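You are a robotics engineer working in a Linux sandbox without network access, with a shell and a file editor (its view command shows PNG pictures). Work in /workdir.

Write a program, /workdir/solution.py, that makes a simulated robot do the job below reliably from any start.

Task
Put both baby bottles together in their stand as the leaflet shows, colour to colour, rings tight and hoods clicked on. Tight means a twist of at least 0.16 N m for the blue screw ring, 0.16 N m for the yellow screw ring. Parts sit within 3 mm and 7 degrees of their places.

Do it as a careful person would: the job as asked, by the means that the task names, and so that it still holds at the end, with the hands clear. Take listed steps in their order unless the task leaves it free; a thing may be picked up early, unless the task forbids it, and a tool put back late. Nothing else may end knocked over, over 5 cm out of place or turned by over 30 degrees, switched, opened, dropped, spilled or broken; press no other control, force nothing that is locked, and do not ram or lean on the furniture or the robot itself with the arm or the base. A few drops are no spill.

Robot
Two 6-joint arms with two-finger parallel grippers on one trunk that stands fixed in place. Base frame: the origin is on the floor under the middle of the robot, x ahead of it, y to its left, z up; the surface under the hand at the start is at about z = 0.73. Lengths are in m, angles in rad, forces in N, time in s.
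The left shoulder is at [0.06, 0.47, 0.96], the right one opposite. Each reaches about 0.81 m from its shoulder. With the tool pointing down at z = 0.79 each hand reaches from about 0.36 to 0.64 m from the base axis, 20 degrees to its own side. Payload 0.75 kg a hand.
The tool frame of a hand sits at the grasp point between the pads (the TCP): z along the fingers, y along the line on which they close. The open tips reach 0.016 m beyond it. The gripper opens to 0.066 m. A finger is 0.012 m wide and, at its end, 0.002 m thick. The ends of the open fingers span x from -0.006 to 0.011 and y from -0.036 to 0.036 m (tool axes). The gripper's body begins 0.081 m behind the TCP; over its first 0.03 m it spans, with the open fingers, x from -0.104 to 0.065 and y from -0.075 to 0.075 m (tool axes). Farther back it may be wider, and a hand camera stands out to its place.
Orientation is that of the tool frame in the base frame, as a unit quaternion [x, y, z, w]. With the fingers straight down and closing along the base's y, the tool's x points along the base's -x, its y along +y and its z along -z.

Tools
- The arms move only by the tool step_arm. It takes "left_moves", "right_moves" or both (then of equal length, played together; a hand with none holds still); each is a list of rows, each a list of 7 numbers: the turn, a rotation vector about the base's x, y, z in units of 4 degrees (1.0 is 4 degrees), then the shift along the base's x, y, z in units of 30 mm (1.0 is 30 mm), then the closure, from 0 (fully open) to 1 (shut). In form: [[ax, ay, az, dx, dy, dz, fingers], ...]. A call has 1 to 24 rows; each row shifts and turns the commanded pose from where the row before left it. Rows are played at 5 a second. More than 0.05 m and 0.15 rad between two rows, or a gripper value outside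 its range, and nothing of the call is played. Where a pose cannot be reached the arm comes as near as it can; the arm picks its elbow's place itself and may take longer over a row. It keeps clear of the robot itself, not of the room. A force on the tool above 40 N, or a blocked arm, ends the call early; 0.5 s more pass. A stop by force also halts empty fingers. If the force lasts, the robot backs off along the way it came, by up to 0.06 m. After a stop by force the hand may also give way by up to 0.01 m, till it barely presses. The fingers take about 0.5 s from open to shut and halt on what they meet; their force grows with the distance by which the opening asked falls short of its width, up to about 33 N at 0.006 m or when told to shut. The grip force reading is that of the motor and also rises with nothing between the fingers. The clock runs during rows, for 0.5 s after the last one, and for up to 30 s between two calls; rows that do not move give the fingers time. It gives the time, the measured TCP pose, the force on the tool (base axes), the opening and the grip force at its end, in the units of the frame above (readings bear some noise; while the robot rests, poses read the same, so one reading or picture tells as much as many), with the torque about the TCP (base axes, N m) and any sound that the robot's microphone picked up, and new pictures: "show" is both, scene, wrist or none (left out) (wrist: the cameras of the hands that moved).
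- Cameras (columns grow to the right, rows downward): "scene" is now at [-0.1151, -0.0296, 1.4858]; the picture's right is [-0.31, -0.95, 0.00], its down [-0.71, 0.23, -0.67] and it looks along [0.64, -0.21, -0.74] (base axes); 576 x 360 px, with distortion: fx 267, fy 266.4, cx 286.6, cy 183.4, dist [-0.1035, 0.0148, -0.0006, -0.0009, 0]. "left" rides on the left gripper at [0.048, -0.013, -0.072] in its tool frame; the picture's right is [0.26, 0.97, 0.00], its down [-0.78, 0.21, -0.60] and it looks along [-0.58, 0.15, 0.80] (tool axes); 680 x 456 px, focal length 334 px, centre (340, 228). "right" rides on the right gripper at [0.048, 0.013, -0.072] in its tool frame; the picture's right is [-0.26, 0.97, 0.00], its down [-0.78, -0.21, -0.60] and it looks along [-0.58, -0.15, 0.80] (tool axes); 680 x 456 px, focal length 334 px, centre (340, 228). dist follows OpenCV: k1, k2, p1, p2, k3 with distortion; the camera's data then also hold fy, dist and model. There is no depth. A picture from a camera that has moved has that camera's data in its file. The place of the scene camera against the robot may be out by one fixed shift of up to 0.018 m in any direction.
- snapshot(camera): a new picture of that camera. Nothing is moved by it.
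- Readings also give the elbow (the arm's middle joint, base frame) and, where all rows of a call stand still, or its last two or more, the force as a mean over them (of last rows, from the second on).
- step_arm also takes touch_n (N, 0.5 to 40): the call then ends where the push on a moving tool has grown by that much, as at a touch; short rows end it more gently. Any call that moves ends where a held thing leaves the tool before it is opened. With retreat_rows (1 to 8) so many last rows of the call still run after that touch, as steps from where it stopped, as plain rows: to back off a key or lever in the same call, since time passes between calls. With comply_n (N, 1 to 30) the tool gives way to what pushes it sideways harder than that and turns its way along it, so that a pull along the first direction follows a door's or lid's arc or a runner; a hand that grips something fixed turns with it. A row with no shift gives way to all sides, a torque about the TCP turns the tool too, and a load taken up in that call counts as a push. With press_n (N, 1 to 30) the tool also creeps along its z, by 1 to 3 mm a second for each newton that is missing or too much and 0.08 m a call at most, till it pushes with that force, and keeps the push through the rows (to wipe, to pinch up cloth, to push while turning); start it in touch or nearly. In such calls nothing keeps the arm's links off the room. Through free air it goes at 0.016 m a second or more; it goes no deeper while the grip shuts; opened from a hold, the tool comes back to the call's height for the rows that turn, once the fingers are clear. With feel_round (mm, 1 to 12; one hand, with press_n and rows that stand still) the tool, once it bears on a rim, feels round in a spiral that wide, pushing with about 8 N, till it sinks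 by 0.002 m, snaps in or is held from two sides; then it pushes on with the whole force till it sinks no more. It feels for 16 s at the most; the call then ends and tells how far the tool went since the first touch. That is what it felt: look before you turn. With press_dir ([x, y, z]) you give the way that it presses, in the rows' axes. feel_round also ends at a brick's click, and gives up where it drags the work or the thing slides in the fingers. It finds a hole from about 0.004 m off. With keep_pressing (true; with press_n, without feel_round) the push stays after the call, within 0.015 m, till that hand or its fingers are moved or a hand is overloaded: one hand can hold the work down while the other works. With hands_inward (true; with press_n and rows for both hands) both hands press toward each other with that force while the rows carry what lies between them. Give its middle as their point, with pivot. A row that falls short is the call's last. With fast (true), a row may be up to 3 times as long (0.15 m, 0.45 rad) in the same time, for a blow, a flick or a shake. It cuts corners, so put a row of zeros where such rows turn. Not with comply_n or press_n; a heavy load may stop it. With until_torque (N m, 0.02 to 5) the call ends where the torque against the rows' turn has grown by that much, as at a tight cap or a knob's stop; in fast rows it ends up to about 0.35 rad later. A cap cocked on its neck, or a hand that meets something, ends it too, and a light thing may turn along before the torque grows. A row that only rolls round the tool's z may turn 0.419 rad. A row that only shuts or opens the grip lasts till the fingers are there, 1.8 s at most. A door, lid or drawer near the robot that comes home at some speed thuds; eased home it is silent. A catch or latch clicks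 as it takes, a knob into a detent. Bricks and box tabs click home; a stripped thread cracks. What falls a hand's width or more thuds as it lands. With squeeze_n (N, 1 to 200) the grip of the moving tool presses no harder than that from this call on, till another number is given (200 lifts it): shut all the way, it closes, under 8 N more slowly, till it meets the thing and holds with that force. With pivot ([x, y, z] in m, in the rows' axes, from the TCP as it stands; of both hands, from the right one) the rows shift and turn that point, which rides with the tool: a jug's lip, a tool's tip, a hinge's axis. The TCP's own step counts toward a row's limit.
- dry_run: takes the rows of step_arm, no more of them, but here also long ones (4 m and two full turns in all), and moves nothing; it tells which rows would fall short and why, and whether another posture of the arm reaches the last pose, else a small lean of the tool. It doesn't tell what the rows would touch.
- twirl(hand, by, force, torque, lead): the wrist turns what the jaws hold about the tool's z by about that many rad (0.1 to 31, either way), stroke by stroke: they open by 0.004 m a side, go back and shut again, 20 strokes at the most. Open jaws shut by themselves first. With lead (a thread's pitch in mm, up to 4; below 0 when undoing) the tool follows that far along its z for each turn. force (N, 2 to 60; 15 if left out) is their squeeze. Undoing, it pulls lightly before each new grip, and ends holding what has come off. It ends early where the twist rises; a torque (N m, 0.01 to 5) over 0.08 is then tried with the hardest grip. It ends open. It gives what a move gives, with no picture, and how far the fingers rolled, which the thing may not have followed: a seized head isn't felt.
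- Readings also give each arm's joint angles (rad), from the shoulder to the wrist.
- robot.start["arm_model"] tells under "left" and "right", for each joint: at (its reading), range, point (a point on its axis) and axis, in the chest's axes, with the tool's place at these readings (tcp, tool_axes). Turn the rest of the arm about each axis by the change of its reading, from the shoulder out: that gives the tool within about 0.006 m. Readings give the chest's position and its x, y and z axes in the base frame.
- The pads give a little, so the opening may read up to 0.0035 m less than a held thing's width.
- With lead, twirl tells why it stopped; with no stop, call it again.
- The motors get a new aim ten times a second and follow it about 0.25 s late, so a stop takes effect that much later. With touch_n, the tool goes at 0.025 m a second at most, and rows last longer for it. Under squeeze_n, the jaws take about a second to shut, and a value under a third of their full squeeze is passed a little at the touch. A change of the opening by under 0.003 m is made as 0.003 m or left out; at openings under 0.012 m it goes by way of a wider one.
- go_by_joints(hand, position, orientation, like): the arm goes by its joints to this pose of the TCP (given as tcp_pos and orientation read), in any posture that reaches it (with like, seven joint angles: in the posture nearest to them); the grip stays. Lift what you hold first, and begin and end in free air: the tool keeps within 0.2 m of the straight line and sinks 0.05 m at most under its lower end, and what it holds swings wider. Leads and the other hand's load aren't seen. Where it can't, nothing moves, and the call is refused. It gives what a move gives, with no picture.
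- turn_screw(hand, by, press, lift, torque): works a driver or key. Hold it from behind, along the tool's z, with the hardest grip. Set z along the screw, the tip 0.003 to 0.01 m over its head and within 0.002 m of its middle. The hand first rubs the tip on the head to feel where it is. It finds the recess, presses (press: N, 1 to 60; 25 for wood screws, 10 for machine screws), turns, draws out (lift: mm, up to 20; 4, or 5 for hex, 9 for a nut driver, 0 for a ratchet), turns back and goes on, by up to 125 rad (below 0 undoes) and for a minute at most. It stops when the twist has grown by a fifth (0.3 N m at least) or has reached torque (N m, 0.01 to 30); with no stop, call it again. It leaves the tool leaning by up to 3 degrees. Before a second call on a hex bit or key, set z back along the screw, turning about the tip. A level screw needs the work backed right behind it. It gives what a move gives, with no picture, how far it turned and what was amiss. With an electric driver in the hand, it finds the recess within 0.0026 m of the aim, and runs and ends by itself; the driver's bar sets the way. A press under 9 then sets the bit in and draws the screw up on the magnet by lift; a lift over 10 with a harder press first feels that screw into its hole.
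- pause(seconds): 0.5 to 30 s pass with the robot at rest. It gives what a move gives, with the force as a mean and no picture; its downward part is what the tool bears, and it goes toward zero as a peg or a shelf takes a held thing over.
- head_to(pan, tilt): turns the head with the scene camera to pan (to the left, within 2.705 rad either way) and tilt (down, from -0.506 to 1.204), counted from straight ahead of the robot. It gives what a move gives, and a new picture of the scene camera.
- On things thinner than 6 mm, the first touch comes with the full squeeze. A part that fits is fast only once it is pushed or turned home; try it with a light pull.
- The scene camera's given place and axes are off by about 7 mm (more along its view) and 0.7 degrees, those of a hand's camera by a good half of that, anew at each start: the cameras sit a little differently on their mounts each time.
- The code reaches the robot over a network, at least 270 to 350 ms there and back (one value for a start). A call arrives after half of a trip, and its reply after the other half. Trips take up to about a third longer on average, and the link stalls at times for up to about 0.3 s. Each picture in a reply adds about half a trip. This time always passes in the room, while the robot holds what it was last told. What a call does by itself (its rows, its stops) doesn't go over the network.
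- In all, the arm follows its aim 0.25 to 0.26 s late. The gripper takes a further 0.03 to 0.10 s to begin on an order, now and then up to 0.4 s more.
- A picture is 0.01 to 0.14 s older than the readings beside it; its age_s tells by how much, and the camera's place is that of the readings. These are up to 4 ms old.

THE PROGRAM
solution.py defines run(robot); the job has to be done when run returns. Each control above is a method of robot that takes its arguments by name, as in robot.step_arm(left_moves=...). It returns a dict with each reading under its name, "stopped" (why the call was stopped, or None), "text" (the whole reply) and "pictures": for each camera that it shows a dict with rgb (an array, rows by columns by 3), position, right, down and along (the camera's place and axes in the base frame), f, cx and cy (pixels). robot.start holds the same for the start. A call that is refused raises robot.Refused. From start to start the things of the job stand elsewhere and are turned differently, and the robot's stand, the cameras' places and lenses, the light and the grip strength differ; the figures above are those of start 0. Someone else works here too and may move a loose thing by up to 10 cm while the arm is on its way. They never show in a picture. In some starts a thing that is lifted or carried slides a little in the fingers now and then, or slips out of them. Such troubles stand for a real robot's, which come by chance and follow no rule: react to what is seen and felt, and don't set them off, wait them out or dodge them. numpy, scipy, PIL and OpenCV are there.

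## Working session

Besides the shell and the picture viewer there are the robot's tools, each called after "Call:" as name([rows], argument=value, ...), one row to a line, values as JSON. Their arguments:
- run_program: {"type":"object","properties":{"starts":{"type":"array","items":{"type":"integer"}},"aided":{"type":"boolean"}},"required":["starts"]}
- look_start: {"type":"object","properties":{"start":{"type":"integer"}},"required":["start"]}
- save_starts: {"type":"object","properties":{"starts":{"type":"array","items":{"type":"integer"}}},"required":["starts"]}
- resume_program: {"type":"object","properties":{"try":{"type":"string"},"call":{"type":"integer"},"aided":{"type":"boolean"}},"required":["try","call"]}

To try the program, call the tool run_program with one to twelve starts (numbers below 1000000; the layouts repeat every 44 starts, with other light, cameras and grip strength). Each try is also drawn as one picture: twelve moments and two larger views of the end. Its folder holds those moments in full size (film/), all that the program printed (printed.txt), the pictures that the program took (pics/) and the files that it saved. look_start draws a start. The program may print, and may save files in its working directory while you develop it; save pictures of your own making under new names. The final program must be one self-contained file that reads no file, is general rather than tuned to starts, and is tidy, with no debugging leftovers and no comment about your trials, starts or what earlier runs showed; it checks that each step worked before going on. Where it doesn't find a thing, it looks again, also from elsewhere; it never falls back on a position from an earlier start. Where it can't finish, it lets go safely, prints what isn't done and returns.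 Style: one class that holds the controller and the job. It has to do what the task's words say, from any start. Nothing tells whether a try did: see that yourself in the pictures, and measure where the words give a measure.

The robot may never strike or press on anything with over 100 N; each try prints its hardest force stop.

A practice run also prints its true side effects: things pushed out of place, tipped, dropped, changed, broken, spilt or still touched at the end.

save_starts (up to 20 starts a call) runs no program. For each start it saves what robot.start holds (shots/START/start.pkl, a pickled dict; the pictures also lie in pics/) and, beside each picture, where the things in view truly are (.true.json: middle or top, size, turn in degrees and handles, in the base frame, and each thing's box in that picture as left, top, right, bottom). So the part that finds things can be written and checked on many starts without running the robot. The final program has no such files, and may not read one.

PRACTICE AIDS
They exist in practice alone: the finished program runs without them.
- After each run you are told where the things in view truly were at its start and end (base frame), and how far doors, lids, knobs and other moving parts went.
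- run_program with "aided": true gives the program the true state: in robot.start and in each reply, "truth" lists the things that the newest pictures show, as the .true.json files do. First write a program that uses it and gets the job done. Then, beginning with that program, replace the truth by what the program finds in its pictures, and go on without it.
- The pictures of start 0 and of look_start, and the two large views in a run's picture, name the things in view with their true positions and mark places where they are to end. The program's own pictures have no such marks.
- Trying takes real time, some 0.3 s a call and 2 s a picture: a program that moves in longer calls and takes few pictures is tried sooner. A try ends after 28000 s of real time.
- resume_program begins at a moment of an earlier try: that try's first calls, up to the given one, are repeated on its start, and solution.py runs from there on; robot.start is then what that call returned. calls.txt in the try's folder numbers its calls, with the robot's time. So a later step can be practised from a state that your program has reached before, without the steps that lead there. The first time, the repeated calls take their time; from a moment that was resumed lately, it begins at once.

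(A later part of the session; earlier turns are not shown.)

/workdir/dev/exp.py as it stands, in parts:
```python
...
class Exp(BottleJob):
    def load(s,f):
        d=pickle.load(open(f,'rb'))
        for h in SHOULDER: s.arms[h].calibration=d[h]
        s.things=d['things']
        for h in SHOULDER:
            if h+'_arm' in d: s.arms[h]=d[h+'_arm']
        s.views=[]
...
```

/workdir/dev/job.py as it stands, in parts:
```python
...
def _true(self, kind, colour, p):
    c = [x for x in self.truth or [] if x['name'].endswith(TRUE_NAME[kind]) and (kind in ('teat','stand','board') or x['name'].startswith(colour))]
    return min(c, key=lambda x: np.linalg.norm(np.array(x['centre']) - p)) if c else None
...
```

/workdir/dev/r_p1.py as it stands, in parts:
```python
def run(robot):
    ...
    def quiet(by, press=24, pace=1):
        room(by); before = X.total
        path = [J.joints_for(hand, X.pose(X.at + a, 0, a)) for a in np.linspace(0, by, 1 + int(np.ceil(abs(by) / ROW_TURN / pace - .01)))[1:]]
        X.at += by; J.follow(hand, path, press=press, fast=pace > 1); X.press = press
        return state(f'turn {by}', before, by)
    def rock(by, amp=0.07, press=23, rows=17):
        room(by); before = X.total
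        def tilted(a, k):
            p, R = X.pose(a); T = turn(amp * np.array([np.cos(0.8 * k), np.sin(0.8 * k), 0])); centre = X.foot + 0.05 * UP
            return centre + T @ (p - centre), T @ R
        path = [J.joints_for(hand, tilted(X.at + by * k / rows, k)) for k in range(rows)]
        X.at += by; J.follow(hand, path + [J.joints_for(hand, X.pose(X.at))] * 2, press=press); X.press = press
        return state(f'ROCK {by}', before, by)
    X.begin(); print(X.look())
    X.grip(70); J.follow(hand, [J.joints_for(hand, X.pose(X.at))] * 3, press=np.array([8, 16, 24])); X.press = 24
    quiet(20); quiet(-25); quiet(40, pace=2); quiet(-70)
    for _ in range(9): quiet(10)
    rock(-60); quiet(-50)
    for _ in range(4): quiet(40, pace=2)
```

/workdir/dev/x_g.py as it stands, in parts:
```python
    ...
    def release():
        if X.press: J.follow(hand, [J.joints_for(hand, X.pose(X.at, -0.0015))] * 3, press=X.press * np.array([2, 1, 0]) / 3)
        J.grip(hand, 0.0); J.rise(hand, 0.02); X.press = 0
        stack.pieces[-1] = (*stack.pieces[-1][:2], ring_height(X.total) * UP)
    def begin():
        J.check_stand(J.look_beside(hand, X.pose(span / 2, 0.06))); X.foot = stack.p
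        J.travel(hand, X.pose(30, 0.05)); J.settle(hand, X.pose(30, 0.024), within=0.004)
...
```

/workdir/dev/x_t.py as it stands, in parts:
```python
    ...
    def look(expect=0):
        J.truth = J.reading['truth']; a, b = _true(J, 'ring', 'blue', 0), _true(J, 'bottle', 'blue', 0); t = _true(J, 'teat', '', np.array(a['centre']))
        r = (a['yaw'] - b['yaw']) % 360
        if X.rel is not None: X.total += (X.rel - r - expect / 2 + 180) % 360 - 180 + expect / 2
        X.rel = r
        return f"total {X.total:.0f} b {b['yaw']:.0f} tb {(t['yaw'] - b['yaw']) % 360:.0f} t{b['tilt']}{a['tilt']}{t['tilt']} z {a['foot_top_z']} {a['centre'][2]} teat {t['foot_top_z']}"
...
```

View /workdir/tmp/stand119.png

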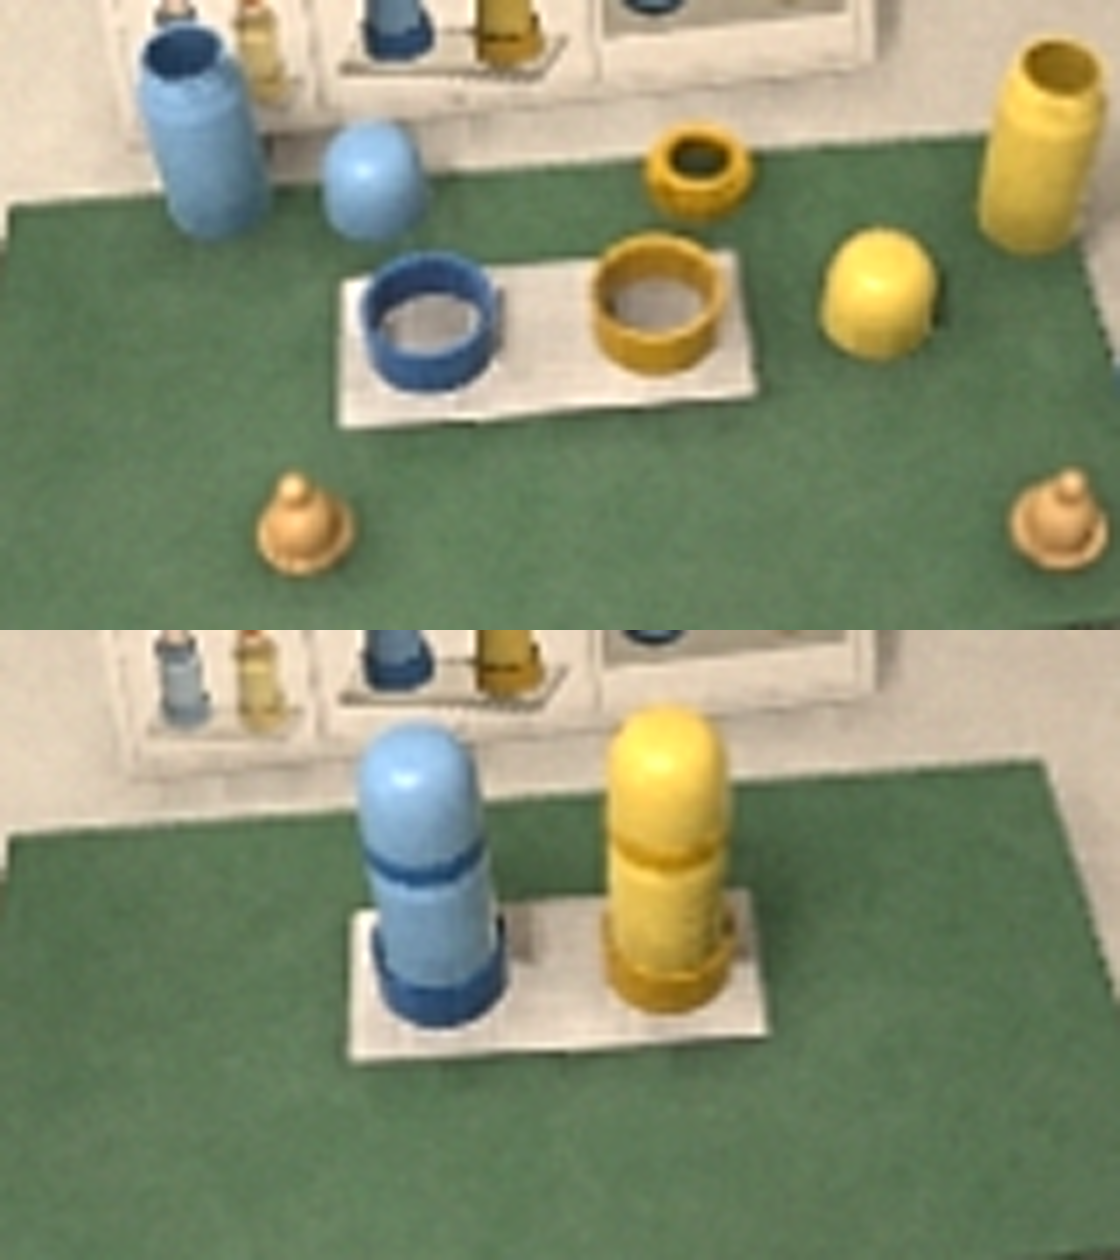

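```bash
cd /workdir && sed -n 1,72p solution.py; sed -n 1365,1556p solution.py
```

```text
"""Puts two baby bottles together in their stand: bottles, teats, screw rings, hoods.

The hand cameras calibrate the arms against the parts. Every part is then fitted to the pictures
as a solid of revolution: before it is gripped, while it is held, and after it is let go.
"""
from types import SimpleNamespace

import cv2
import numpy as np
from scipy.spatial.transform import Rotation

UP = np.array([0.0, 0.0, 1.0])
TABLE_Z, BOARD_Z = 0.73, 0.74
LEAFLET = 0.23  # How far behind the board's middle the leaflet may stand.
WORK_AREA = np.array([[0.16, -0.66], [0.70, 0.45]])

SHOULDER = {"left": np.array([0.06, 0.47, 0.96]), "right": np.array([0.06, -0.47, 0.96])}
PARK = {"left": np.array([0.30, 0.44, 1.05]), "right": np.array([0.30, -0.47, 1.05])}
HEAD_POSES = ((-0.1, 0.85), (0.1, 0.95), (-0.3, 0.95))
UPPER_ARM, FOREARM, HAND, UPPER_ARM_BEND = 0.30594, 0.30, 0.1997, 0.1974
REACH, OPENING = 0.593, 0.066
FINGERTIP, TIP_WIDTH = np.array([0.0037, 0.0, 0.016]), 0.01  # The middle of the fingers' ends, in the tool frame.
CHEST_X, CHEST_Z = 0.252, 1.02
JOINT_RANGE = np.array([[-2.2, -0.3, 0.1, -1.9, 0.3, -2.85], [2.2, 1.2, 2.6, 1.9, 2.1, 2.85]])
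SAG, RUN_UP = np.array([0, 0.013, 0.004, 0, 0, 0]), np.array([0, 0.04, 0.02, 0, 0, 0])
STIFFNESS = np.array([120.0, 230.0, 200.0, 25.0, 40.0, 15.0])
# Joint offsets, the camera's shift and turn on its mount, the shift of the arm's base.
CALIBRATION_SPREAD = np.array([.012, .008, .008, .04, .04, .05] + [.004] * 3 + [.007] * 3 + [.007, .004, .002])

COLOURS = ("blue", "yellow", "tan", "green", "white", "dark")
DARK = COLOURS.index("dark")
SILHOUETTE, HOLE, CREASE = range(3)
SOCKET_AT = {"blue": np.array([0, 0.055, 0.008]), "yellow": np.array([0, -0.055, 0.008])}

# Where the fingers take a part. Heights count from its foot: low is where the fingertips end, and the fingers cross
# the axis a depth behind their tips. A hold with bother serves only to get a part out of an awkward place.
HOLDS = {name: SimpleNamespace(low=low, depth=depth, width=width, squeeze=squeeze, bother=bother)
         for name, low, depth, width, squeeze, bother in (
             ("body", 0.058, 0.012, 0.054, 20, 0), ("dome", 0.0135, 0.006, 0.0316, 6, 0), ("nipple", 0.036, 0.006, 0.0128, 6, 0.5),
             ("flange", 0.004, 0.006, 0.0428, 6, 0.5), ("rim", 0.003, 0.006, 0.054, 33, 0), ("collar", 0.017, 0.006, 0.0472, 200, 0.5),
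             ("skirt", 0.008, 0.010, 0.0531, 10, 0), ("crown", 0.02, 0.006, 0.0525, 10, 0.5), ("top", 0.048, 0.0, 0.0, 200, 0))}

# In the leaflet's order. Seat is the height over the bottle's foot at which the part is let go; it is lined up for the
# last time at gap over that, and is clear of everything under it at clear. Aims tell, try by try, how many mm it is held
# away from the shoulder and to the left of that. Sway is how far a picture may turn it in the fingers, slack how far it
# may slide in them, and rests are the tilts at which it can lie.
PARTS = {
    "bottle": SimpleNamespace(holds=["body"], seat=0.0, gap=0.036, clear=0.045, within=0.0012,
                              aims=[(0, 0), (0, 0)], sway=0.08, slack=0.018, rests=(1.57, np.pi)),
    "teat": SimpleNamespace(holds=["dome", "nipple", "flange"], seat=0.1058, gap=0.011, clear=0.035, within=0.0007,
                            aims=[(-0.5, 0), (-1, 0), (0.3, 0)], sway=0.08, slack=0.006, rests=(0.96, 1.97)),
    "ring": SimpleNamespace(holds=["rim", "collar"], seat=0.107, gap=0.013, clear=0.056, within=0.0006,
                            aims=[(-1, 0.5), (-1.7, 0.5), (-0.3, 0), (-1.5, -0.3), (-1, 1.2)],
                            sway=0.08, slack=0.004, rests=(1.57, np.pi)),
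    "hood": SimpleNamespace(holds=["skirt", "crown"], seat=0.1148, gap=0.0135, clear=0.050, within=0.0007,
                            aims=[(0, 0)], sway=0.004, slack=0.012, rests=(1.57, np.pi)),
}
ORDER = [(kind, colour) for kind in PARTS for colour in SOCKET_AT]
SOFT = ("teat", "hood")
RING_HOME, PITCH, TWIST = 0.1005, 0.003, 0.16
# A ring's turn counts in degrees from where its thread takes. It meets the teat's flange after FLANGE_FROM and still
# turns lightly at CHECK_AT, just short of being tight. Its twist is felt at the STOPS; if it has stalled on the way to one,
# it is taken to stand at that one of the SNAGS. The push on it keeps the bottle from turning along.
STOPS, SNAGS = (690, 785, 830, 875), (690, 720, 825, 860)
FLANGE_FROM, HALFWAY, CHECK_AT, PAST_SEAT = STOPS
ROW_TURN, MOST_JAMS = 7.7, 9
RUNNING_PUSH, FIRM_PUSH, BACKING_PUSH, MOST_FORCE = 23, 31, 24, 34
LEANS, SPINS, RELAY_EFFORT = np.arange(-13, 14) * 0.2, np.arange(24) * np.pi / 12, 0.5


# Geometry

                part.shifted += early
            elif self.deliver(hand, colour, frame[1]):
                return
        raise RuntimeError(f"the {colour} bottle's {kind} isn't in its place")

    def ring_is_down(self, stack, views):
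        self.check_stand(views)
        shape, colour, offset = stack.pieces.pop()
        ring = make_thing("ring", colour, stack.p + offset)
        share = self.refine(ring, views, [0.0005, 0.0005, 0.002], 0.002)
        stack.pieces.append((shape, colour, offset))
        return share < 0.55 or ring.p[2] - stack.p[2] < RING_HOME + 0.0042

    def feel_thread(self, hand, thread, by):
        """Judges the last move of a ring and sets the way to turn it; tells whether it will go no tighter.

        A ring stalls where the twist nears what the bottle's foot can hold under the push. It may only have jammed, so it is
        backed off and run down afresh till it stalls twice in a row at the same place past the check."""
        push, twist = self.reading[hand + "_ft_force"][2], thread.way * self.reading[hand + "_ft_torque"][2]
        if thread.way > 0 and thread.turned < FLANGE_FROM + 1 and not thread.stalls:
            thread.running.append(twist)
        thread.twist = twist - np.median(thread.running)
        if thread.twist < np.clip(0.0075 * push - 0.05, 0.05, TWIST) or thread.way < 0 and thread.met_seat:
            thread.free_at, thread.stalls = thread.turned, 0
        else:
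            thread.turned -= thread.way * by * (thread.stalls > 0 or thread.way < 0)
            thread.stalls += 1
        if thread.way < 0 and thread.stalls > 20:
            thread.way, thread.stalls, thread.jams = 1, 0, MOST_JAMS
        elif thread.way < 0 and thread.turned < thread.back_to + 12:
            thread.way = 1
        elif thread.way > 0 and thread.twist > 1.1 * TWIST:
            checked = thread.free_at > CHECK_AT - 13
            thread.seated = checked and thread.met_seat and thread.free_at < PAST_SEAT - 5
            if thread.seated or thread.jams == MOST_JAMS:
                return True
            print(f"The ring stalls between {thread.free_at:.0f} and {thread.turned:.0f} degrees and is backed off.")
            thread.turned = min(thread.turned, np.interp(thread.turned, STOPS, SNAGS))
            thread.way, thread.stalls, thread.back_to = -1, 0, thread.turned - (25 if checked else 60)
            thread.jams, thread.met_seat = thread.jams + 1, checked
        return False

    def rock(self, hand, pose, start, end, turned):
        """Loosens a ring that is stuck both ways: turns it back while its axis leans a little to each side in turn."""
        tilts = [turn(about_z(0.8 * i) @ [0.07, 0, 0]) for i in range(17)] + [np.eye(3)] * 2
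        angles = np.r_[np.linspace(start, end, 18), end]
        self.follow(hand, [self.joints_for(hand, pose(angle, turned, 0.0, tilt)) for angle, tilt in zip(angles, tilts)],
                    press=BACKING_PUSH)

    def stroke(self, hand, thread, pose, span):
        """Turns the gripped ring within the span; gives the angle at which it ended and whether the ring is tight.

        On the teat's flange it turns briskly and with few stops, for there a creeping ring is prone to jam."""
        ends, press, tight = {-1: 0, 1: span}, 18.0, False
        at = ends[-thread.way]
        thread.turned -= thread.way  # A degree is lost in the pads.
        path = [self.joints_for(hand, pose(at, thread.turned, -0.0015))]
        self.follow(hand, path * 3, press=press * np.arange(1, 4) / 3)
        while abs(ends[thread.way] - at) > 20 and not tight:
            way, stops = thread.way, [stop for stop in (*STOPS, thread.turned + 45) if stop > thread.turned + 12]
            goal = stops[0] if way > 0 else thread.back_to
            if thread.turned < FLANGE_FROM - 12 and way > 0 and not thread.stalls:
                ends[way], wanted, pace = min(span, at + goal - thread.turned), RUNNING_PUSH, 1
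            else:
                wanted, pace = FIRM_PUSH + thread.stalls, 2
            if way < 0 and thread.stalls:
                start, at = at, max(20, at - 60)
                self.rock(hand, pose, start, at, thread.turned)
            by = min(abs(ends[way] - at), 25 if thread.stalls else abs(goal - thread.turned))
            force = self.reading[hand + "_ft_force"]
            press += min(0.8 * (wanted - force[2]), MOST_FORCE - np.linalg.norm(force))
            press = np.clip(press, 3, MOST_FORCE if way > 0 else BACKING_PUSH)
            path = [self.joints_for(hand, pose(at + angle, thread.turned + angle, -0.0015))
                    for angle in way * np.linspace(0, by, 1 + int(np.ceil(by / (pace * ROW_TURN) - 0.01)))]
            at, thread.turned = at + way * by, thread.turned + way * by
            self.follow(hand, path, press=press, fast=pace > 1)
            tight = self.feel_thread(hand, thread, by)
        self.follow(hand, path[-1:] * 3, press=press * np.array([2, 1, 0]) / 3)
        return at, tight

    def tighten(self, colour):
        """Screws a ring down stroke by stroke, always about the same axis, so that the stand doesn't wander."""
        self.review()
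        stack, thread = self.stacks[colour], self.threads[colour]
        hand, grasp, heading, span = self.plan_stroke(stack)

        def pose(angle, turned, above=0.0, tilt=np.eye(3)):
            p = foot + 0.05 * UP + (ring_height(turned) + above - 0.05) * tilt[:, 2]
            return compose((p, tilt @ about_z(heading - np.radians(angle))), grasp)

        foot = stack.p
        self.make_way_for(hand)
        self.check_stand(self.look_beside(hand, pose(span / 2, CHECK_AT, 0.06)))
        foot, at, tight = stack.p, 30, False
        self.travel(hand, pose(at, thread.turned, 0.05))
        self.settle(hand, pose(at, thread.turned, 0.024), within=0.004)
        while not tight and thread.turned < CHECK_AT + 500:
            first = 0 if thread.way > 0 else span
            angles = np.linspace(at, first, 1 + round(abs(first - at) / ROW_TURN))
            self.follow(hand, [self.joints_for(hand, pose(angle, thread.turned, 0.024)) for angle in angles])
            self.check_stand([self.hand_view(hand)])
            if np.linalg.norm((stack.p - foot)[:2]) > 0.004:
                foot = stack.p
            self.settle(hand, pose(first, thread.turned), within=0.0012, level=0.0016)
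            self.close_on(hand, HOLDS["collar"], pose(first, thread.turned), UP, 3)
            at, tight = self.stroke(hand, thread, pose, span)
            stack.pieces[-1] = (*stack.pieces[-1][:2], ring_height(thread.turned) * UP)
            self.grip(hand, 0.0)
            self.rise(hand, 0.055 if tight else 0.02)
        if not (tight and self.ring_is_down(stack, [self.hand_view(hand)])):
            raise RuntimeError(f"the {colour} ring isn't tight")
        state = "tight" if thread.seated else "stuck, perhaps short of its seat,"
        print(f"The {colour} ring is {state} after some {thread.turned:.0f} degrees; its twist has grown by {thread.twist:.2f} N m.")

    def click(self, colour):
        """Presses on a hood's top with the shut fingers till it is heard to snap."""
        self.review()
        stack = self.stacks[colour]
        grips = [(hand, grasp_of(HOLDS["top"], lean), HOLDS["top"]) for hand in self.arms for lean in np.arange(0, 0.85, 0.1)]
        costs, frames = self.efforts(grips, (stack.p + stack.pieces[-1][2], np.eye(3)), self.others(stack))
        if min(costs) == np.inf:
            raise RuntimeError(f"no hand can press the {colour} hood")
        (hand, grasp, _), (_, axes) = grips[np.argmin(costs)], frames[np.argmin(costs)]
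        self.make_way_for(hand)
        self.travel(hand, raised(compose((stack.p + stack.pieces[-1][2], axes), grasp), 0.035))
        self.check_stand([self.hand_view(hand)])
        pose = compose((stack.p + stack.pieces[-1][2], axes), grasp)
        self.grip(hand, 1.0, squeeze_n=200)
        self.settle(hand, raised(pose, 0.008))
        self.lower(hand, pose, 0.008)
        q, force = self.joints_for(hand, pose), 0.0
        while "snap" not in self.sounds and force < 36:
            force += 6
            self.follow(hand, [q] * 3, press=force - np.array([4, 2, 0]))
        self.follow(hand, [q] * 4, press=force * np.arange(3, -1, -1) / 4)
        self.rise(hand, 0.04)
        self.grip(hand, 0.0)
        if "snap" not in self.sounds:
            raise RuntimeError(f"the {colour} hood didn't click")
        print(f"The {colour} hood has clicked on.")
        self.check_stand([self.hand_view(hand)])

    # The job

    def back_off(self):
        """Sets down what the hands carry, opens them and takes them out of the way."""
        for hand, arm in self.arms.items():
            if arm.load and not self.holds(hand):
                arm.load.squash = np.ones(3)
                self.forget(arm.load)
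                arm.load = None
            if arm.load:
                self.unload(hand)
            elif arm.closure:
                self.let_go(hand)
        for hand in self.arms:
            self.park(hand)

    def attempt(self, step, *arguments):
        for failures in range(8):
            try:
                if failures:
                    self.back_off()
                return step(*arguments)
            except (RuntimeError, ValueError, self.robot.Refused) as trouble:
                print(f"Trouble: {trouble}")
        raise RuntimeError("it failed again and again")

    def run(self):
        steps = [("look at the table", self.survey)]
        for kind, colour in ORDER:
            steps.append((f"put the {kind} for the {colour} socket in place", self.mount, kind, colour))
            if kind == "ring":
                steps.append((f"tighten the {colour} ring", self.tighten, colour))
            if kind == "hood":
                steps.append((f"click the {colour} hood on", self.click, colour))
        try:
            while steps:
                self.attempt(*steps[0][1:])
                steps.pop(0)
        except RuntimeError:
            print("Not done: " + "; ".join(step[0] for step in steps))
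        try:
            self.attempt(self.back_off)
        except RuntimeError:
            print("Not done: clear the hands")
        if not steps:
            print("Both bottles are together in the stand.")


def run(robot):
    BottleJob(robot).run()
```

```bash
cd /workdir && cat dev/x_g.py; echo -----; cat dev/x_l.py; echo ----; cat dev/build.py; ls dev
```

```text
def rebuild(robot, COL='blue'):
    """State from the truth, for a start at a ring's tightening."""
    J = BottleJob(robot); J.calls = 0
    scene = J.scene_view(); T = J.truth
    def find(kind, colour, p=0): return _true(J, kind, colour, p)
    b, s = find('board', ''), find('stand', '')
    bb, yb = np.array(find('bottle', 'blue')['centre']), np.array(find('bottle', 'yellow')['centre'])
    J.find_board(scene)
    J.stand.p = np.r_[(bb + yb)[:2] / 2, BOARD_Z]; J.things = [J.board, J.stand]
    loose = []
    for col, c in (('blue', bb), ('yellow', yb)):
        st = make_thing('bottle', col, np.r_[c[:2], 0.748]); J.stacks[col] = st; J.things.append(st)
        st.pieces.append((SHAPES['teat'], 'tan', PARTS['teat'].seat * UP))
        for kind in ('ring', 'hood'):
            t = find(kind, col)
            if t['centre'][2] > 0.8: st.pieces.append((SHAPES[kind], col, (t['foot_top_z'][0] - 0.748) * UP))
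            else: loose.append(make_thing(kind, col, np.r_[t['centre'][:2], t['foot_top_z'][0]]))
    J.loose = loose; J.things += loose
    hand, grasp, heading, span = J.plan_stroke(J.stacks[COL])
    side = 1 if hand == 'left' else -1
    places = np.column_stack([np.resize([0.05, -0.04, 0.1], 9), side * np.linspace(0.24, -0.08, 9), np.full(9, 0.03)])
    views = J.look_around(hand, J.board.p + places)
    keep = list(J.things); J.calibrate([scene] + views, (0.035, 0.012)); J.things = keep; J.calibrate([scene] + views, ()); J.things = keep
    J.scene_error = scene.error
    J.find_stand(views[-4:])
    return J

def harness(J, COL='blue', total=0):
    stack = J.stacks[COL]
    hand, grasp, heading, span = J.plan_stroke(stack)
    X = SimpleNamespace(J=J, hand=hand, at=30, span=span, total=total, rel=None, yaw=None, foot=stack.p, spin=0, press=0, log=[])
    print('stroke', hand, round(np.pi - tilt_of(grasp[1]), 2), span)
    X.pose = lambda a, above=0.0, d=0: compose((X.foot + (ring_height(X.total + d) + above) * UP, about_z(heading - np.radians(a))), grasp)
    def rel(expect=0):
        J.truth = J.reading['truth']; a, b = _true(J, 'ring', COL, 0), _true(J, 'bottle', COL, 0); t = _true(J, 'teat', '', np.array(a['centre']))
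        r = (a['yaw'] - b['yaw']) % 360
        if X.rel is not None: X.total += (X.rel - r - expect / 2 + 180) % 360 - 180 + expect / 2
        X.spin = 0 if X.yaw is None else (X.yaw - b['yaw'] + 180) % 360 - 180
        X.rel, X.yaw = r, b['yaw']
        return f"total {X.total:.0f} spin {X.spin:.0f} tb {(t['yaw'] - b['yaw']) % 360:.0f} t{b['tilt']}{a['tilt']}{t['tilt']} ring {a['centre']} teat {t['centre']} bottle {b['centre'][:2]}"
    def angle():
        R = J.tool(hand)[1] @ grasp[1].T
        return (np.degrees(heading - np.arctan2(R[1, 0], R[0, 0])) - X.at + 180) % 360 - 180 + X.at
    def grip(a, look=True):
        J.follow(hand, [J.joints_for(hand, X.pose(k, 0.024)) for k in np.linspace(X.at, a, 1 + round(abs(a - X.at) / ROW_TURN))]); X.at = a
        if look:
            J.check_stand([J.hand_view(hand)]); J.note('look ' + rel())
            if np.linalg.norm((stack.p - X.foot)[:2]) > 0.004: X.foot = stack.p
        J.settle(hand, X.pose(a), within=0.0012, level=0.0016)
        J.grip(hand, 1.0, squeeze_n=200); rel(); X.press = 0
    def push(wanted):
        if not X.press:
            J.follow(hand, [J.joints_for(hand, X.pose(X.at, -0.0015))] * 3, press=18 * np.arange(1, 4) / 3); X.press = 18
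        F = J.reading[hand + '_ft_force']
        X.press = max(3, X.press + min(0.8 * (wanted - F[2]), MOST_FORCE - np.linalg.norm(F)))
    def move(by, wanted=31, pace=2, **kw):
        push(wanted); before, X.stopped = X.total, False
        path = [J.joints_for(hand, X.pose(X.at + a, -0.0015, a)) for a in np.linspace(0, by, 1 + int(np.ceil(abs(by) / pace / ROW_TURN - .01)))]
        a0 = X.at; X.at += by
        try: J.follow(hand, path, press=X.press, fast=pace > 1, **kw)
        except RuntimeError as e:
            X.stopped = str(e)[29:45]; X.at = angle(); X.press = 0
        X.F, X.T = J.reading[hand + '_ft_force'], J.reading[hand + '_ft_torque']
        text = f"  by {by:.0f} ({a0:.0f}->{angle():.0f}) {X.stopped or ''} from {before:.0f} {rel(by)} F {X.F} T {X.T[2]}"
        J.note(text); return text
    def release():
        if X.press: J.follow(hand, [J.joints_for(hand, X.pose(X.at, -0.0015))] * 3, press=X.press * np.array([2, 1, 0]) / 3)
        J.grip(hand, 0.0); J.rise(hand, 0.02); X.press = 0
        stack.pieces[-1] = (*stack.pieces[-1][:2], ring_height(X.total) * UP)
    def begin():
        J.check_stand(J.look_beside(hand, X.pose(span / 2, 0.06))); X.foot = stack.p
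        J.travel(hand, X.pose(30, 0.05)); J.settle(hand, X.pose(30, 0.024), within=0.004)
    X.grip, X.move, X.release, X.begin, X.look = grip, move, release, begin, rel
    return X
-----
def reload(robot, f='/workdir/runs/067_start102/state690.pkl', at=19, total=715, COL='blue'):
    state, foot, _, _ = pickle.load(open(f, 'rb'))
    J = BottleJob(robot); aims = {h: a.aim for h, a in J.arms.items()}; J.__dict__.update(state); J.calls = 0
    for h, a in J.arms.items(): a.aim = aims[h]; a.closure = 0.0
    X = harness(J, COL, total); X.foot, X.at = foot, at
    return J, X
def say(t): print(t.split(' tb')[0], t[t.index(' tb'):t.index(' ring')], t[t.index(' F '):], flush=True)
def light(X, by, press, pace=1, up=0.0, **kw):
    """A turn with this commanded push."""
    J, hand = X.J, X.hand
    J.follow(hand, [J.joints_for(hand, X.pose(X.at, up))] * 3, press=np.linspace(X.press, press, 4)[1:]); X.press = press
    before = X.total
    path = [J.joints_for(hand, X.pose(X.at + a, up, a)) for a in np.linspace(0, by, 1 + int(np.ceil(abs(by) / pace / ROW_TURN - .01)))]
    X.at += by
    J.follow(hand, path, press=press, fast=pace > 1, **kw)
    X.F, X.T = J.reading[hand + '_ft_force'], J.reading[hand + '_ft_torque']
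    text = f"  by {by:.0f} press {press} from {before:.0f} {X.look(by)} F {X.F} T {X.T[2]}"
    J.note(text); say(text)
----
import sys, re, os
d='/workdir/dev/'
parts=[open(d+f).read() for f in ('p1.py','p2.py','p3.py') if os.path.exists(d+f)]
s=''.join(parts)
open(d+'job.py','w').write(s+'\n\n'+open(d+'dbg2.py').read())
clean=''.join(l for l in s.splitlines(True) if not l.rstrip().endswith('#D'))
open(d+'clean.py','w').write(clean)
if len(sys.argv)>1:
    if sys.argv[1]=='clean': open('/workdir/solution.py','w').write(clean)
    else: open('/workdir/solution.py','w').write(open(d+'job.py').read()+(open(d+sys.argv[1]).read() if sys.argv[1]!='debug' else ''))
__pycache__
ba.py
base.py
build.py
clean.py
core.py
dbg.py
dbg2.py
exp.py
final_v1.py
final_v2.py
final_v3.py
job.py
kin.py
mont.py
p1.py
p1_v1.py
p2.py
p2_v1.py
p3.py
p3_v1.py
r_104.py
r_drop.py
r_dry.py
r_h.py
r_h2.py
r_h3.py
r_h4.py
r_h5.py
r_j.py
r_j1.py
r_j2.py
r_j3.py
r_k.py
r_k1.py
r_l1.py
r_l2.py
r_l3.py
r_l4.py
r_l5.py
r_l6.py
r_l7.py
r_m.py
r_n.py
r_o.py
r_p1.py
r_survey.py
r_tmp.py
r_x.py
r_y.py
r_z.py
r_z1.py
refit.py
vis.py
x_g.py
x_h.py
x_l.py
x_t.py
```

```bash
cd /workdir; for d in runs/0[4-8]*; do n=$(cat $d/*.txt $d/*.log 2>/dev/null | grep -c "total 8[2-9][0-9]"); [ "$n" -gt 0 ] && echo $d $n $(ls $d | tr '\n' ' ' | cut -c1-120); done; cat dev/dbg2.py | head -90
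```

```text
runs/074_start102 18 calls.txt dbg film film.png notes.txt pics printed.txt solution.py
runs/075_start102 1 calls.txt dbg film film.png notes.txt pics printed.txt solution.py
runs/082_start110 9 calls.txt dbg film film.png notes.txt pics printed.txt solution.py
import pickle, time, os, copy
np.set_printoptions(linewidth=200, suppress=True, legacy="1.25")
TRUE_NAME={'bottle':'baby bottle','ring':'screw ring','hood':'bottle hood','teat':'bottle teat','stand':'bottle stand','board':'draining board'}
def _note(self, text):
    with open("notes.txt", "a") as f: print(text, file=f)
    if text.startswith("=="): self.fails = 0
    if text.startswith("  !!"):
        self.fails = getattr(self, "fails", 0) + 1
        if self.fails >= 7: raise SystemExit
def _log(self, hand):
    self.calls = getattr(self, "calls", 0) + 1
    r = self.reading
    if "out of reach" in r["text"]: self.note("   ! " + r["text"][:400])
    if r["stopped"] or "heard" in r["text"]:
        self.note(f"   ! t={r['t']} call {self.calls} {r['stopped']} {[l for l in r['text'].splitlines() if l.startswith('heard')]}")
def _keep(self, view, rgb):
    if view.hand is None: self.calls = getattr(self, "calls", 0) + 1
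    view.png = cv2.imencode(".png", rgb, [cv2.IMWRITE_PNG_COMPRESSION, 1])[1]
    view.truth = self.reading.get("truth"); view.t = self.reading.get("t"); view.call = self.calls
    self.truth = view.truth
def _slim(v): return SimpleNamespace(**{k: x for k, x in vars(v).items() if k not in ("image", "maps")})
def _dump_survey(self, scene, views):
    pickle.dump((_slim(scene), [_slim(v) for v in views]), open("survey.pkl", "wb"))
    if getattr(self, "only_survey", False): raise SystemExit
def _true(self, kind, colour, p):
    c = [x for x in self.truth or [] if x['name'].endswith(TRUE_NAME[kind]) and (kind in ('teat','stand','board') or x['name'].startswith(colour))]
    return min(c, key=lambda x: np.linalg.norm(np.array(x['centre']) - p)) if c else None
def _true_offset(self, part, colour):
    a = _true(self, part.kind, part.colour, middle_of(part))
    b = _true(self, 'stand' if part.kind == 'bottle' else 'bottle', colour, part.p)
    if not (a and b): return ''
    at = about_z(np.radians(b['yaw'] + 90)) @ SOCKET_AT[colour] if part.kind == 'bottle' else 0
    return f"TRUE d {np.round((np.array(a['centre']) - b['centre'] - at)[:2] * 1000, 1)} z {a['foot_top_z'][0]} tilt {a['tilt']} mine z {part.p[2]:.4f}"
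def _true_ring(self, colour):
    a, b, s = _true(self, 'ring', colour, 0), _true(self, 'bottle', colour, 0), _true(self, 'stand', colour, 0)
    return f"TRUE z {a['foot_top_z'][0]} rel {(a['yaw'] - b['yaw']) % 360:.0f} bottle {b['yaw']} {b['centre']} stand yaw {s and s['yaw']}" if a and b else ''
def _true_turn(self, thread):
    colour = next(c for c, t in self.threads.items() if t is thread)
    self.truth = self.reading.get("truth")
    return self.true_ring(colour)[:36]
def _sketch(self, view, tag, part=None):
    os.makedirs("dbg", exist_ok=True)
    state = {k: v for k, v in vars(self).items() if k in ("things", "arms", "stand", "stacks", "loose", "board")}
    pickle.dump((_slim(view), state), open(f"dbg/{view.call:04d}_{tag}.pkl", "wb"))
def _checkpoint(self, steps):
    if hasattr(self, "resume_steps"):
        del steps[:len(steps) - self.__dict__.pop("resume_steps")]
    self.calls = getattr(self, "calls", 0)
    self.note(f"== {steps[0][0]}  call {self.calls} t={self.reading['t']} cpu {time.process_time():.0f}")
    os.makedirs("dbg", exist_ok=True)
    pickle.dump({k: v for k, v in vars(self).items() if k not in ("robot", "reading")} | {"resume_steps": len(steps)}, open(f"dbg/cp_{self.calls}.pkl", "wb"))
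    if len(steps) <= getattr(self, "stop_at", 0): raise SystemExit
for _n in ("note", "log", "keep", "dump_survey", "true_offset", "true_ring", "true_turn", "sketch", "checkpoint"):
    setattr(BottleJob, _n, globals()["_" + _n])
def resume(robot, path, stop_at=0):
    J = BottleJob(robot); J.__dict__.update(pickle.load(open(path, "rb"))); J.stop_at = stop_at
    try: J.run()
    except SystemExit: pass
def run(robot):
    try: BottleJob(robot).run()
    except SystemExit: print("debug stop")
```

```bash
cd /workdir && cat runs/074_start102/printed.txt | cut -c1-200 | head -60; echo ....; cat runs/075_start102/printed.txt | cut -c1-200 | head -30; echo; grep -n -i "rel \|TRUE z" runs/076_start11/notes.txt | tail -50 | cut -c1-170
```

```text
stroke left 0.2 138.6
t27 turn 30 from 716 total 715 spin 30 bottle [0.448, 0.041] F [6.7, -8.4, 30.3] T 0.31
t48 ROCK 60 from 715 total 716 spin 61 bottle [0.448, 0.042] F [8.1, -9.5, 29.0] T 0.14
t57 turn 30 from 716 total 716 spin 30 bottle [0.448, 0.042] F [-6.6, 3.6, 26.0] T 0.34
t103 ROCK 60 from 716 total 716 spin 56 bottle [0.448, 0.042] F [8.4, -8.8, 29.0] T 0.08
t114 turn 30 from 716 total 716 spin 30 bottle [0.447, 0.043] F [-3.4, -0.6, 26.2] T 0.29
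t137 ROCK 30 from 716 total 716 spin 29 bottle [0.448, 0.042] F [7.1, -9.2, 29.7] T 0.02
  end of pass at 716
t144 turn -33 from 716 total 716 spin -32 bottle [0.448, 0.043] F [8.0, -9.3, 32.1] T -0.38
t162 ROCK -60 from 716 total 716 spin -61 bottle [0.448, 0.043] F [7.8, -7.0, 29.3] T -0.25
t203 turn -33 from 716 total 716 spin -31 bottle [0.449, 0.043] F [8.3, -8.4, 32.7] T -0.4
t223 ROCK -60 from 716 total 715 spin -60 bottle [0.447, 0.043] F [5.5, -6.2, 29.7] T -0.25
t230 turn -32 from 715 total 716 spin -33 bottle [0.448, 0.043] F [-4.2, 8.5, 26.6] T -0.39
t275 ROCK -60 from 715 total 703 spin -45 bottle [0.448, 0.043] F [7.0, -6.3, 29.8] T -0.17
t280 turn -20 from 703 total 683 spin 0 bottle [0.448, 0.043] F [-0.5, 0.0, 30.4] T -0.18
t287 turn 30 from 683 total 712 spin 0 bottle [0.448, 0.043] F [-4.6, 4.3, 25.6] T 0.12
t294 turn 30 from 712 total 742 spin 1 bottle [0.448, 0.043] F [-7.4, 5.9, 25.6] T 0.12
t341 turn 30 from 743 total 772 spin 0 bottle [0.448, 0.041] F [7.0, -9.0, 28.2] T 0.01
t350 turn 30 from 772 total 801 spin 1 bottle [0.447, 0.041] F [9.5, -10.5, 27.5] T 0.1
t359 turn 30 from 801 total 830 spin 2 bottle [0.447, 0.042] F [-4.0, 3.7, 23.5] T 0.14
t369 turn 30 from 830 total 855 spin 5 bottle [0.447, 0.043] F [-6.9, 3.5, 23.7] T 0.3
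t420 turn 30 from 855 total 855 spin 27 bottle [0.447, 0.042] F [8.0, -9.1, 26.8] T 0.29
t442 ROCK 60 from 855 total 857 spin 57 bottle [0.447, 0.042] F [6.5, -7.4, 27.1] T 0.16
  end of pass at 857
t502 turn -100 from 857 total 762 spin -3 bottle [0.446, 0.044] F [-2.2, 4.9, 24.2] T -0.17
t549 turn -75 from 763 total 690 spin -1 bottle [0.445, 0.045] F [7.0, -6.9, 29.7] T -0.17
t555 turn 30 from 690 total 718 spin 1 bottle [0.445, 0.045] F [-3.2, 1.8, 23.8] T 0.1
t562 turn 30 from 718 total 749 spin 0 bottle [0.445, 0.045] F [-5.2, 3.3, 24.0] T 0.1
t602 turn 30 from 749 total 777 spin 0 bottle [0.446, 0.043] F [6.2, -5.9, 29.9] T 0.09
t611 turn 30 from 777 total 805 spin 2 bottle [0.446, 0.043] F [6.5, -7.1, 30.0] T 0.12
t621 turn 30 from 805 total 835 spin 1 bottle [0.445, 0.043] F [-4.0, 3.3, 23.8] T 0.16
t629 turn 30 from 835 total 857 spin 7 bottle [0.445, 0.044] F [-5.4, 4.8, 24.4] T 0.35
t680 turn 30 from 858 total 859 spin 26 bottle [0.446, 0.043] F [8.5, -9.3, 27.0] T 0.33
t705 ROCK 60 from 859 total 860 spin 57 bottle [0.445, 0.043] F [6.6, -8.1, 27.7] T 0.15
  end of pass at 860
t765 turn -100 from 860 total 767 spin -6 bottle [0.445, 0.045] F [-3.7, 5.2, 25.2] T -0.17
t818 turn -80 from 766 total 688 spin -1 bottle [0.444, 0.045] F [8.2, -9.0, 29.5] T -0.16
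t827 turn 30 from 688 total 718 spin 0 bottle [0.444, 0.045] F [-0.4, 0.1, 24.0] T 0.05
t834 turn 30 from 718 total 747 spin 1 bottle [0.444, 0.046] F [-6.5, 3.6, 25.1] T 0.07
t879 turn 30 from 748 total 777 spin 1 bottle [0.445, 0.044] F [5.6, -5.6, 29.0] T 0.11
t888 turn 30 from 777 total 806 spin 1 bottle [0.445, 0.044] F [7.9, -6.6, 27.7] T 0.11
t898 turn 30 from 806 total 834 spin 2 bottle [0.444, 0.044] F [-1.4, 1.0, 23.8] T 0.15
t907 turn 30 from 834 total 858 spin 7 bottle [0.444, 0.045] F [-3.0, 1.6, 24.1] T 0.28
t950 turn 30 from 857 total 859 spin 24 bottle [0.445, 0.044] F [7.2, -8.9, 27.7] T 0.32
t974 ROCK 60 from 859 total 860 spin 58 bottle [0.445, 0.044] F [6.8, -8.0, 27.0] T 0.18
  end of pass at 860
t1021 turn -100 from 860 total 764 spin -2 bottle [0.444, 0.046] F [-4.4, 3.5, 26.5] T -0.22
t1067 turn -77 from 764 total 688 spin -1 bottle [0.444, 0.046] F [3.2, -2.4, 29.0] T -0.18
....
stroke left 0.2 138.6
total 715 spin 0 tb 95 t000 ring [0.449, 0.042, 0.86] teat [0.449, 0.042, 0.878] bottle [0.449, 0.042]
The ring stalls between 785 and 828 degrees and is backed off.
Trouble: the left arm stopped short: stopped in row 3 (left hand): the force on the tool passed its limit at 40 N (the readings are from after the stop); the commanded pose is now the measured one
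The ring stalls between 759 and 785 degrees and is backed off.
The ring stalls between 690 and 785 degrees and is backed off.
The ring stalls between 875 and 920 degrees and is backed off.
The blue ring is tight after some 875 degrees; its twist has grown by 0.30 N m.
total 857 spin -39 tb 95 t000 ring [0.447, 0.043, 0.859] teat [0.447, 0.042, 0.878] bottle [0.447, 0.043]

263:   count 0 off [ 0.3 -0.4  0.2] TRUE z 0.855 rel 86 bottle -173.0 [0.451, -0.011, 0.804] stand yaw -90.0
268:      turn 108 F [-5.9, -2.7, 21.1] -> [-3.8, -6.3, 21.3] T [0.3, -0.12, 0.13] want 23 press 20 count 107 rise 0.00 stalls 0 TRUE z 0.854 rel 340 bottle -174.0 [
270:   count 107 off [-0.1 -1.7  0.3] TRUE z 0.854 rel 340 bottle -174.0 [0.45, -0.012, 0.804] stand yaw -90.0
276:      turn 108 F [4.5, 6.0, 25.3] -> [-2.2, -3.9, 18.7] T [0.23, -0.01, 0.12] want 23 press 16 count 214 rise -0.01 stalls 0 TRUE z 0.853 rel 233 bottle -174.0 [
278:   count 214 off [-0.2 -1.7  0.2] TRUE z 0.853 rel 233 bottle -174.0 [0.45, -0.012, 0.804] stand yaw -90.0
281:      turn 108 F [-2.9, -0.8, 24.0] -> [-2.4, -6.3, 20.0] T [0.28, -0.06, 0.13] want 23 press 17 count 320 rise 0.00 stalls 0 TRUE z 0.852 rel 126 bottle -175.0 [
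283:   count 320 off [-0.4 -1.8  0.5] TRUE z 0.852 rel 126 bottle -175.0 [0.45, -0.012, 0.804] stand yaw -90.0
287:      turn 108 F [0.7, 1.5, 23.7] -> [-2.7, -5.0, 20.1] T [0.15, -0.04, 0.13] want 23 press 17 count 427 rise 0.00 stalls 0 TRUE z 0.851 rel 18 bottle -176.0 [0
289:   count 427 off [-0.6 -1.8  0.7] TRUE z 0.851 rel 18 bottle -177.0 [0.45, -0.012, 0.804] stand yaw -90.0
293:      turn 108 F [4.3, 7.4, 24.7] -> [-3.8, -6.5, 21.0] T [0.2, -0.06, 0.12] want 23 press 17 count 534 rise -0.01 stalls 0 TRUE z 0.85 rel 271 bottle -178.0 [0
295:   count 534 off [-0.1 -1.8  0.6] TRUE z 0.851 rel 271 bottle -178.0 [0.451, -0.012, 0.804] stand yaw -90.0
301:      turn 108 F [1.0, 1.9, 24.6] -> [-3.1, -6.2, 19.8] T [0.22, -0.06, 0.14] want 23 press 17 count 641 rise 0.01 stalls 0 TRUE z 0.849 rel 164 bottle -178.0 [
303:   count 641 off [-0.5 -2.2  0.5] TRUE z 0.85 rel 164 bottle -178.0 [0.45, -0.012, 0.804] stand yaw -90.0
306:      turn 50 F [1.3, 2.7, 23.6] -> [6.4, 7.0, 22.2] T [-0.01, 0.17, 0.1] want 23 press 18 count 690 rise -0.03 stalls 0 TRUE z 0.849 rel 114 bottle -178.0 [
308:   count 690 off [ 0.1 -2.1  0.1] TRUE z 0.849 rel 114 bottle -178.0 [0.45, -0.012, 0.804] stand yaw -90.0
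313:      turn 96 F [-1.6, 0.0, 25.6] -> [-3.9, -4.9, 24.6] T [0.3, -0.09, 0.14] want 31 press 22 count 785 rise 0.01 stalls 0 TRUE z 0.848 rel 21 bottle -179.0 [0
315:   count 785 off [-0.2 -2.3  0.6] TRUE z 0.849 rel 20 bottle -178.0 [0.45, -0.013, 0.804] stand yaw -90.0
318:      turn 46 F [-0.8, 2.0, 24.4] -> [10.2, 11.0, 28.7] T [-0.18, 0.03, 0.15] want 31 press 23 count 830 rise 0.02 stalls 0 TRUE z 0.848 rel 342 bottle 175.0 [0
319:      turn 45 F [10.2, 11.0, 28.7] -> [-3.9, -6.4, 24.7] T [0.37, -0.01, 0.21] want 31 press 25 count 875 rise 0.08 stalls 0 TRUE z 0.848 rel 312 bottle 159.0 [0
321:   count 875 off [-0.3 -2.1  0.4] TRUE z 0.849 rel 311 bottle 160.0 [0.45, -0.012, 0.804] stand yaw -90.0
327:      turn 45 F [7.5, 8.6, 24.4] -> [9.4, 9.9, 28.3] T [0.05, 0.34, 0.37] want 31 press 23 count 860 rise 0.24 stalls 0 TRUE z 0.848 rel 308 bottle 119.0 [0
328:      turn -25 F [9.4, 9.9, 28.3] -> [-5.6, -3.3, 25.0] T [0.08, -0.04, -0.18] want 31 press 24 count 835 rise 0.05 stalls 0 TRUE z 0.848 rel 328 bottle 123.0 [0
329:      turn 40 F [-5.6, -3.3, 25.0] -> [6.8, 7.4, 34.6] T [0.34, 0.33, 0.51] want 31 press 29 count 875 rise 0.38 stalls 1 TRUE z 0.847 rel 308 bottle 104.0 [0
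331:   ring 0.90 height 100.5 -> 101.5 TRUE z 0.849 rel 308 bottle 103.0 [0.45, -0.012, 0.804] stand yaw -90.0
```

```bash
cd /workdir && awk '{print $1,$2,$4}' runs/083_start117/calls.txt | grep -n -v step_arm | tr '\n' ';' | cut -c1-3500; echo; ls runs/083_start117/pics | grep scene.png | tr '\n' ' '; for f in runs/083_start117/pics/*_scene.json; do python3 -c "
import json,sys; d=json.load(open('$f')); print('$f'[-14:], {k:v for k,v in d.items() if k in ('t','time','age_s')})"; done | head -20
```

```text
5:5 15.7 head_to;48:48 154.2 head_to;83:83 238.3 head_to;119:119 325.1 head_to;185:185 506.5 head_to;222:222 600.3 head_to;256:256 689.5 head_to;369:369 973.8 head_to;414:414 1095.5 head_to;490:490 1280.2 head_to;525:525 1365.7 head_to;542:542 1406.4 head_to;574:574 1483.8 head_to;

000_scene.png 007_scene.png 066_scene.png 108_scene.png 149_scene.png 222_scene.png 262_scene.png 298_scene.png 417_scene.png 464_scene.png 542_scene.png 578_scene.png 595_scene.png 628_scene.png 000_scene.json {'age_s': 0.139}
007_scene.json {'age_s': 0.121}
066_scene.json {'age_s': 0.128}
108_scene.json {'age_s': 0.135}
149_scene.json {'age_s': 0.11}
222_scene.json {'age_s': 0.14}
262_scene.json {'age_s': 0.121}
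298_scene.json {'age_s': 0.113}
417_scene.json {'age_s': 0.126}
464_scene.json {'age_s': 0.123}
542_scene.json {'age_s': 0.127}
578_scene.json {'age_s': 0.143}
595_scene.json {'age_s': 0.113}
628_scene.json {'age_s': 0.11}
```

```bash
cd /workdir && python3 - <<'E'
s=open('dev/r_p1.py').read()
head=s[:s.index("    X.begin(); print(X.look())")]
body='''    def height():
        X.release(); X.look(); a = _true(J, 'ring', 'blue', 0)
        print(f"   free: total {X.total:.0f} foot/top {a['foot_top_z']} centre {a['centre'][2]}", flush=True)
    X.begin(); print(X.look()); height()
    quiet(-90); height(); quiet(-20); height(); quiet(-20); height(); quiet(-25); height()
    for _ in range(4): quiet(-14); height()
    for cycle in range(3):
        for _ in range(7):
            if quiet(48, pace=2) < 20: break
        height()
        quiet(-80); quiet(-70)
'''
pre='' if 'def rebuild' in head else open('dev/x_g.py').read()
open('dev/r_p2.py','w').write(pre+head+body)
print('def rebuild' in open('runs/082_start110/solution.py').read(), 'def rebuild' in head)
E
python3 dev/build.py r_p2.py && python3 -c "import ast;ast.parse(open('solution.py').read())" && grep -c "def harness" solution.py
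```

```text
True False
1
```

Call:
resume_program(try="077_start110", call=337, aided=true)

```text
start 110: the program ran to its end; ended at 1178 s after 156 calls; force stops 0; side effects: blue ring is still touched; picture: runs/084_start110/film.png
truly, at the start (base frame, m): blue baby bottle middle [0.461, 0.135, 0.796], turned 128.0 degrees; bottle teat middle [0.426, -0.168, 0.764], turned -7.0 degrees; yellow baby bottle middle [0.31, -0.234, 0.796], turned 111.0 degrees; bottle teat middle [0.54, 0.103, 0.764], turned 106.0 degrees; blue screw ring middle [0.312, -0.09, 0.75], turned 146.0 degrees; blue bottle hood middle [0.365, 0.173, 0.764], turned -73.0 degrees; yellow screw ring middle [0.319, 0.031, 0.75], turned -101.0 degrees; yellow bottle hood middle [0.557, -0.075, 0.764], turned 89.0 degrees; bottle stand middle [0.45, -0.015, 0.759], turned -90.0 degrees; green draining board middle [0.42, -0.015, 0.735], turned -90.0 degrees; bottle leaflet middle [0.749, -0.038, 0.863], turned -81.0 degrees
truly, at the end (base frame, m): blue baby bottle middle [0.452, 0.037, 0.804], turned 118.0 degrees; bottle teat middle [0.452, -0.072, 0.878], turned -22.0 degrees; yellow baby bottle middle [0.452, -0.072, 0.804], turned 111.0 degrees; bottle teat middle [0.452, 0.037, 0.878], turned 140.0 degrees; blue screw ring middle [0.452, 0.037, 0.859], turned 146.0 degrees; blue bottle hood middle [0.365, 0.173, 0.764], turned -73.0 degrees; yellow screw ring middle [0.319, 0.031, 0.75], turned -100.0 degrees; yellow bottle hood middle [0.557, -0.075, 0.764], turned 89.0 degrees; bottle stand middle [0.451, -0.018, 0.759], turned -90.0 degrees; green draining board middle [0.42, -0.015, 0.735], turned -90.0 degrees; bottle leaflet middle [0.749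, -0.038, 0.863], turned -81.0 degrees
stroke left 0.2 107.8
total 825 spin 0 tb 20 t000 ring [0.453, 0.038, 0.859] teat [0.452, 0.037, 0.878] bottle [0.453, 0.038]
   free: total 825 foot/top [0.849, 0.87] centre 0.859
t89 turn -90 from 825 total 736 spin -1 tb 20 t111 teat [0.451, 0.039, 0.878] F 25.3 T -0.14
   free: total 737 foot/top [0.849, 0.87] centre 0.859
t118 turn -20 from 737 total 726 spin -7 tb 20 t000 teat [0.452, 0.036, 0.878] F 32.1 T -0.3
   free: total 726 foot/top [0.849, 0.87] centre 0.859
t154 turn -20 from 726 total 726 spin -19 tb 20 t000 teat [0.451, 0.037, 0.878] F 29.6 T -0.31
   free: total 726 foot/top [0.849, 0.87] centre 0.859
t189 turn -25 from 726 total 726 spin -24 tb 20 t000 teat [0.452, 0.037, 0.878] F 29.5 T -0.31
   free: total 726 foot/top [0.849, 0.87] centre 0.859
t221 turn -14 from 726 total 726 spin -12 tb 19 t000 teat [0.452, 0.037, 0.878] F 29.5 T -0.34
   free: total 726 foot/top [0.849, 0.87] centre 0.859
t256 turn -14 from 726 total 726 spin -12 tb 20 t000 teat [0.452, 0.036, 0.878] F 32.9 T -0.33
   free: total 726 foot/top [0.849, 0.87] centre 0.859
t287 turn -14 from 726 total 726 spin -13 tb 19 t000 teat [0.452, 0.036, 0.878] F 32.6 T -0.33
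   free: total 727 foot/top [0.849, 0.87] centre 0.859
t317 turn -14 from 726 total 726 spin -13 tb 20 t000 teat [0.454, 0.036, 0.878] F 30.7 T -0.32
   free: total 726 foot/top [0.849, 0.87] centre 0.859
t348 turn 48 from 726 total 726 spin 46 tb 21 t000 teat [0.455, 0.036, 0.878] F 31.2 T 0.32
   free: total 726 foot/top [0.849, 0.87] centre 0.859
t393 turn -80 from 726 total 726 spin -80 tb 21 t111 teat [0.452, 0.038, 0.878] F 25.0 T -0.3
t424 turn -70 from 726 total 726 spin -70 tb 21 t111 teat [0.452, 0.039, 0.878] F 25.9 T -0.31
t431 turn 48 from 726 total 726 spin 47 tb 22 t000 teat [0.45, 0.037, 0.878] F 24.6 T 0.34
   free: total 726 foot/top [0.849, 0.87] centre 0.859
t467 turn -80 from 726 total 726 spin -80 tb 21 t000 teat [0.452, 0.038, 0.878] F 25.7 T -0.16
t499 turn -70 from 726 total 726 spin -69 tb 21 t000 teat [0.452, 0.037, 0.878] F 27.5 T -0.3
t507 turn 48 from 726 total 726 spin 47 tb 21 t000 teat [0.45, 0.037, 0.878] F 25.4 T 0.35
   free: total 726 foot/top [0.849, 0.87] centre 0.859
t540 turn -80 from 726 total 726 spin -79 tb 21 t010 teat [0.452, 0.039, 0.878] F 24.3 T -0.32
t583 turn -70 from 726 total 726 spin -69 tb 22 t000 teat [0.452, 0.037, 0.878] F 24.7 T -0.25
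```

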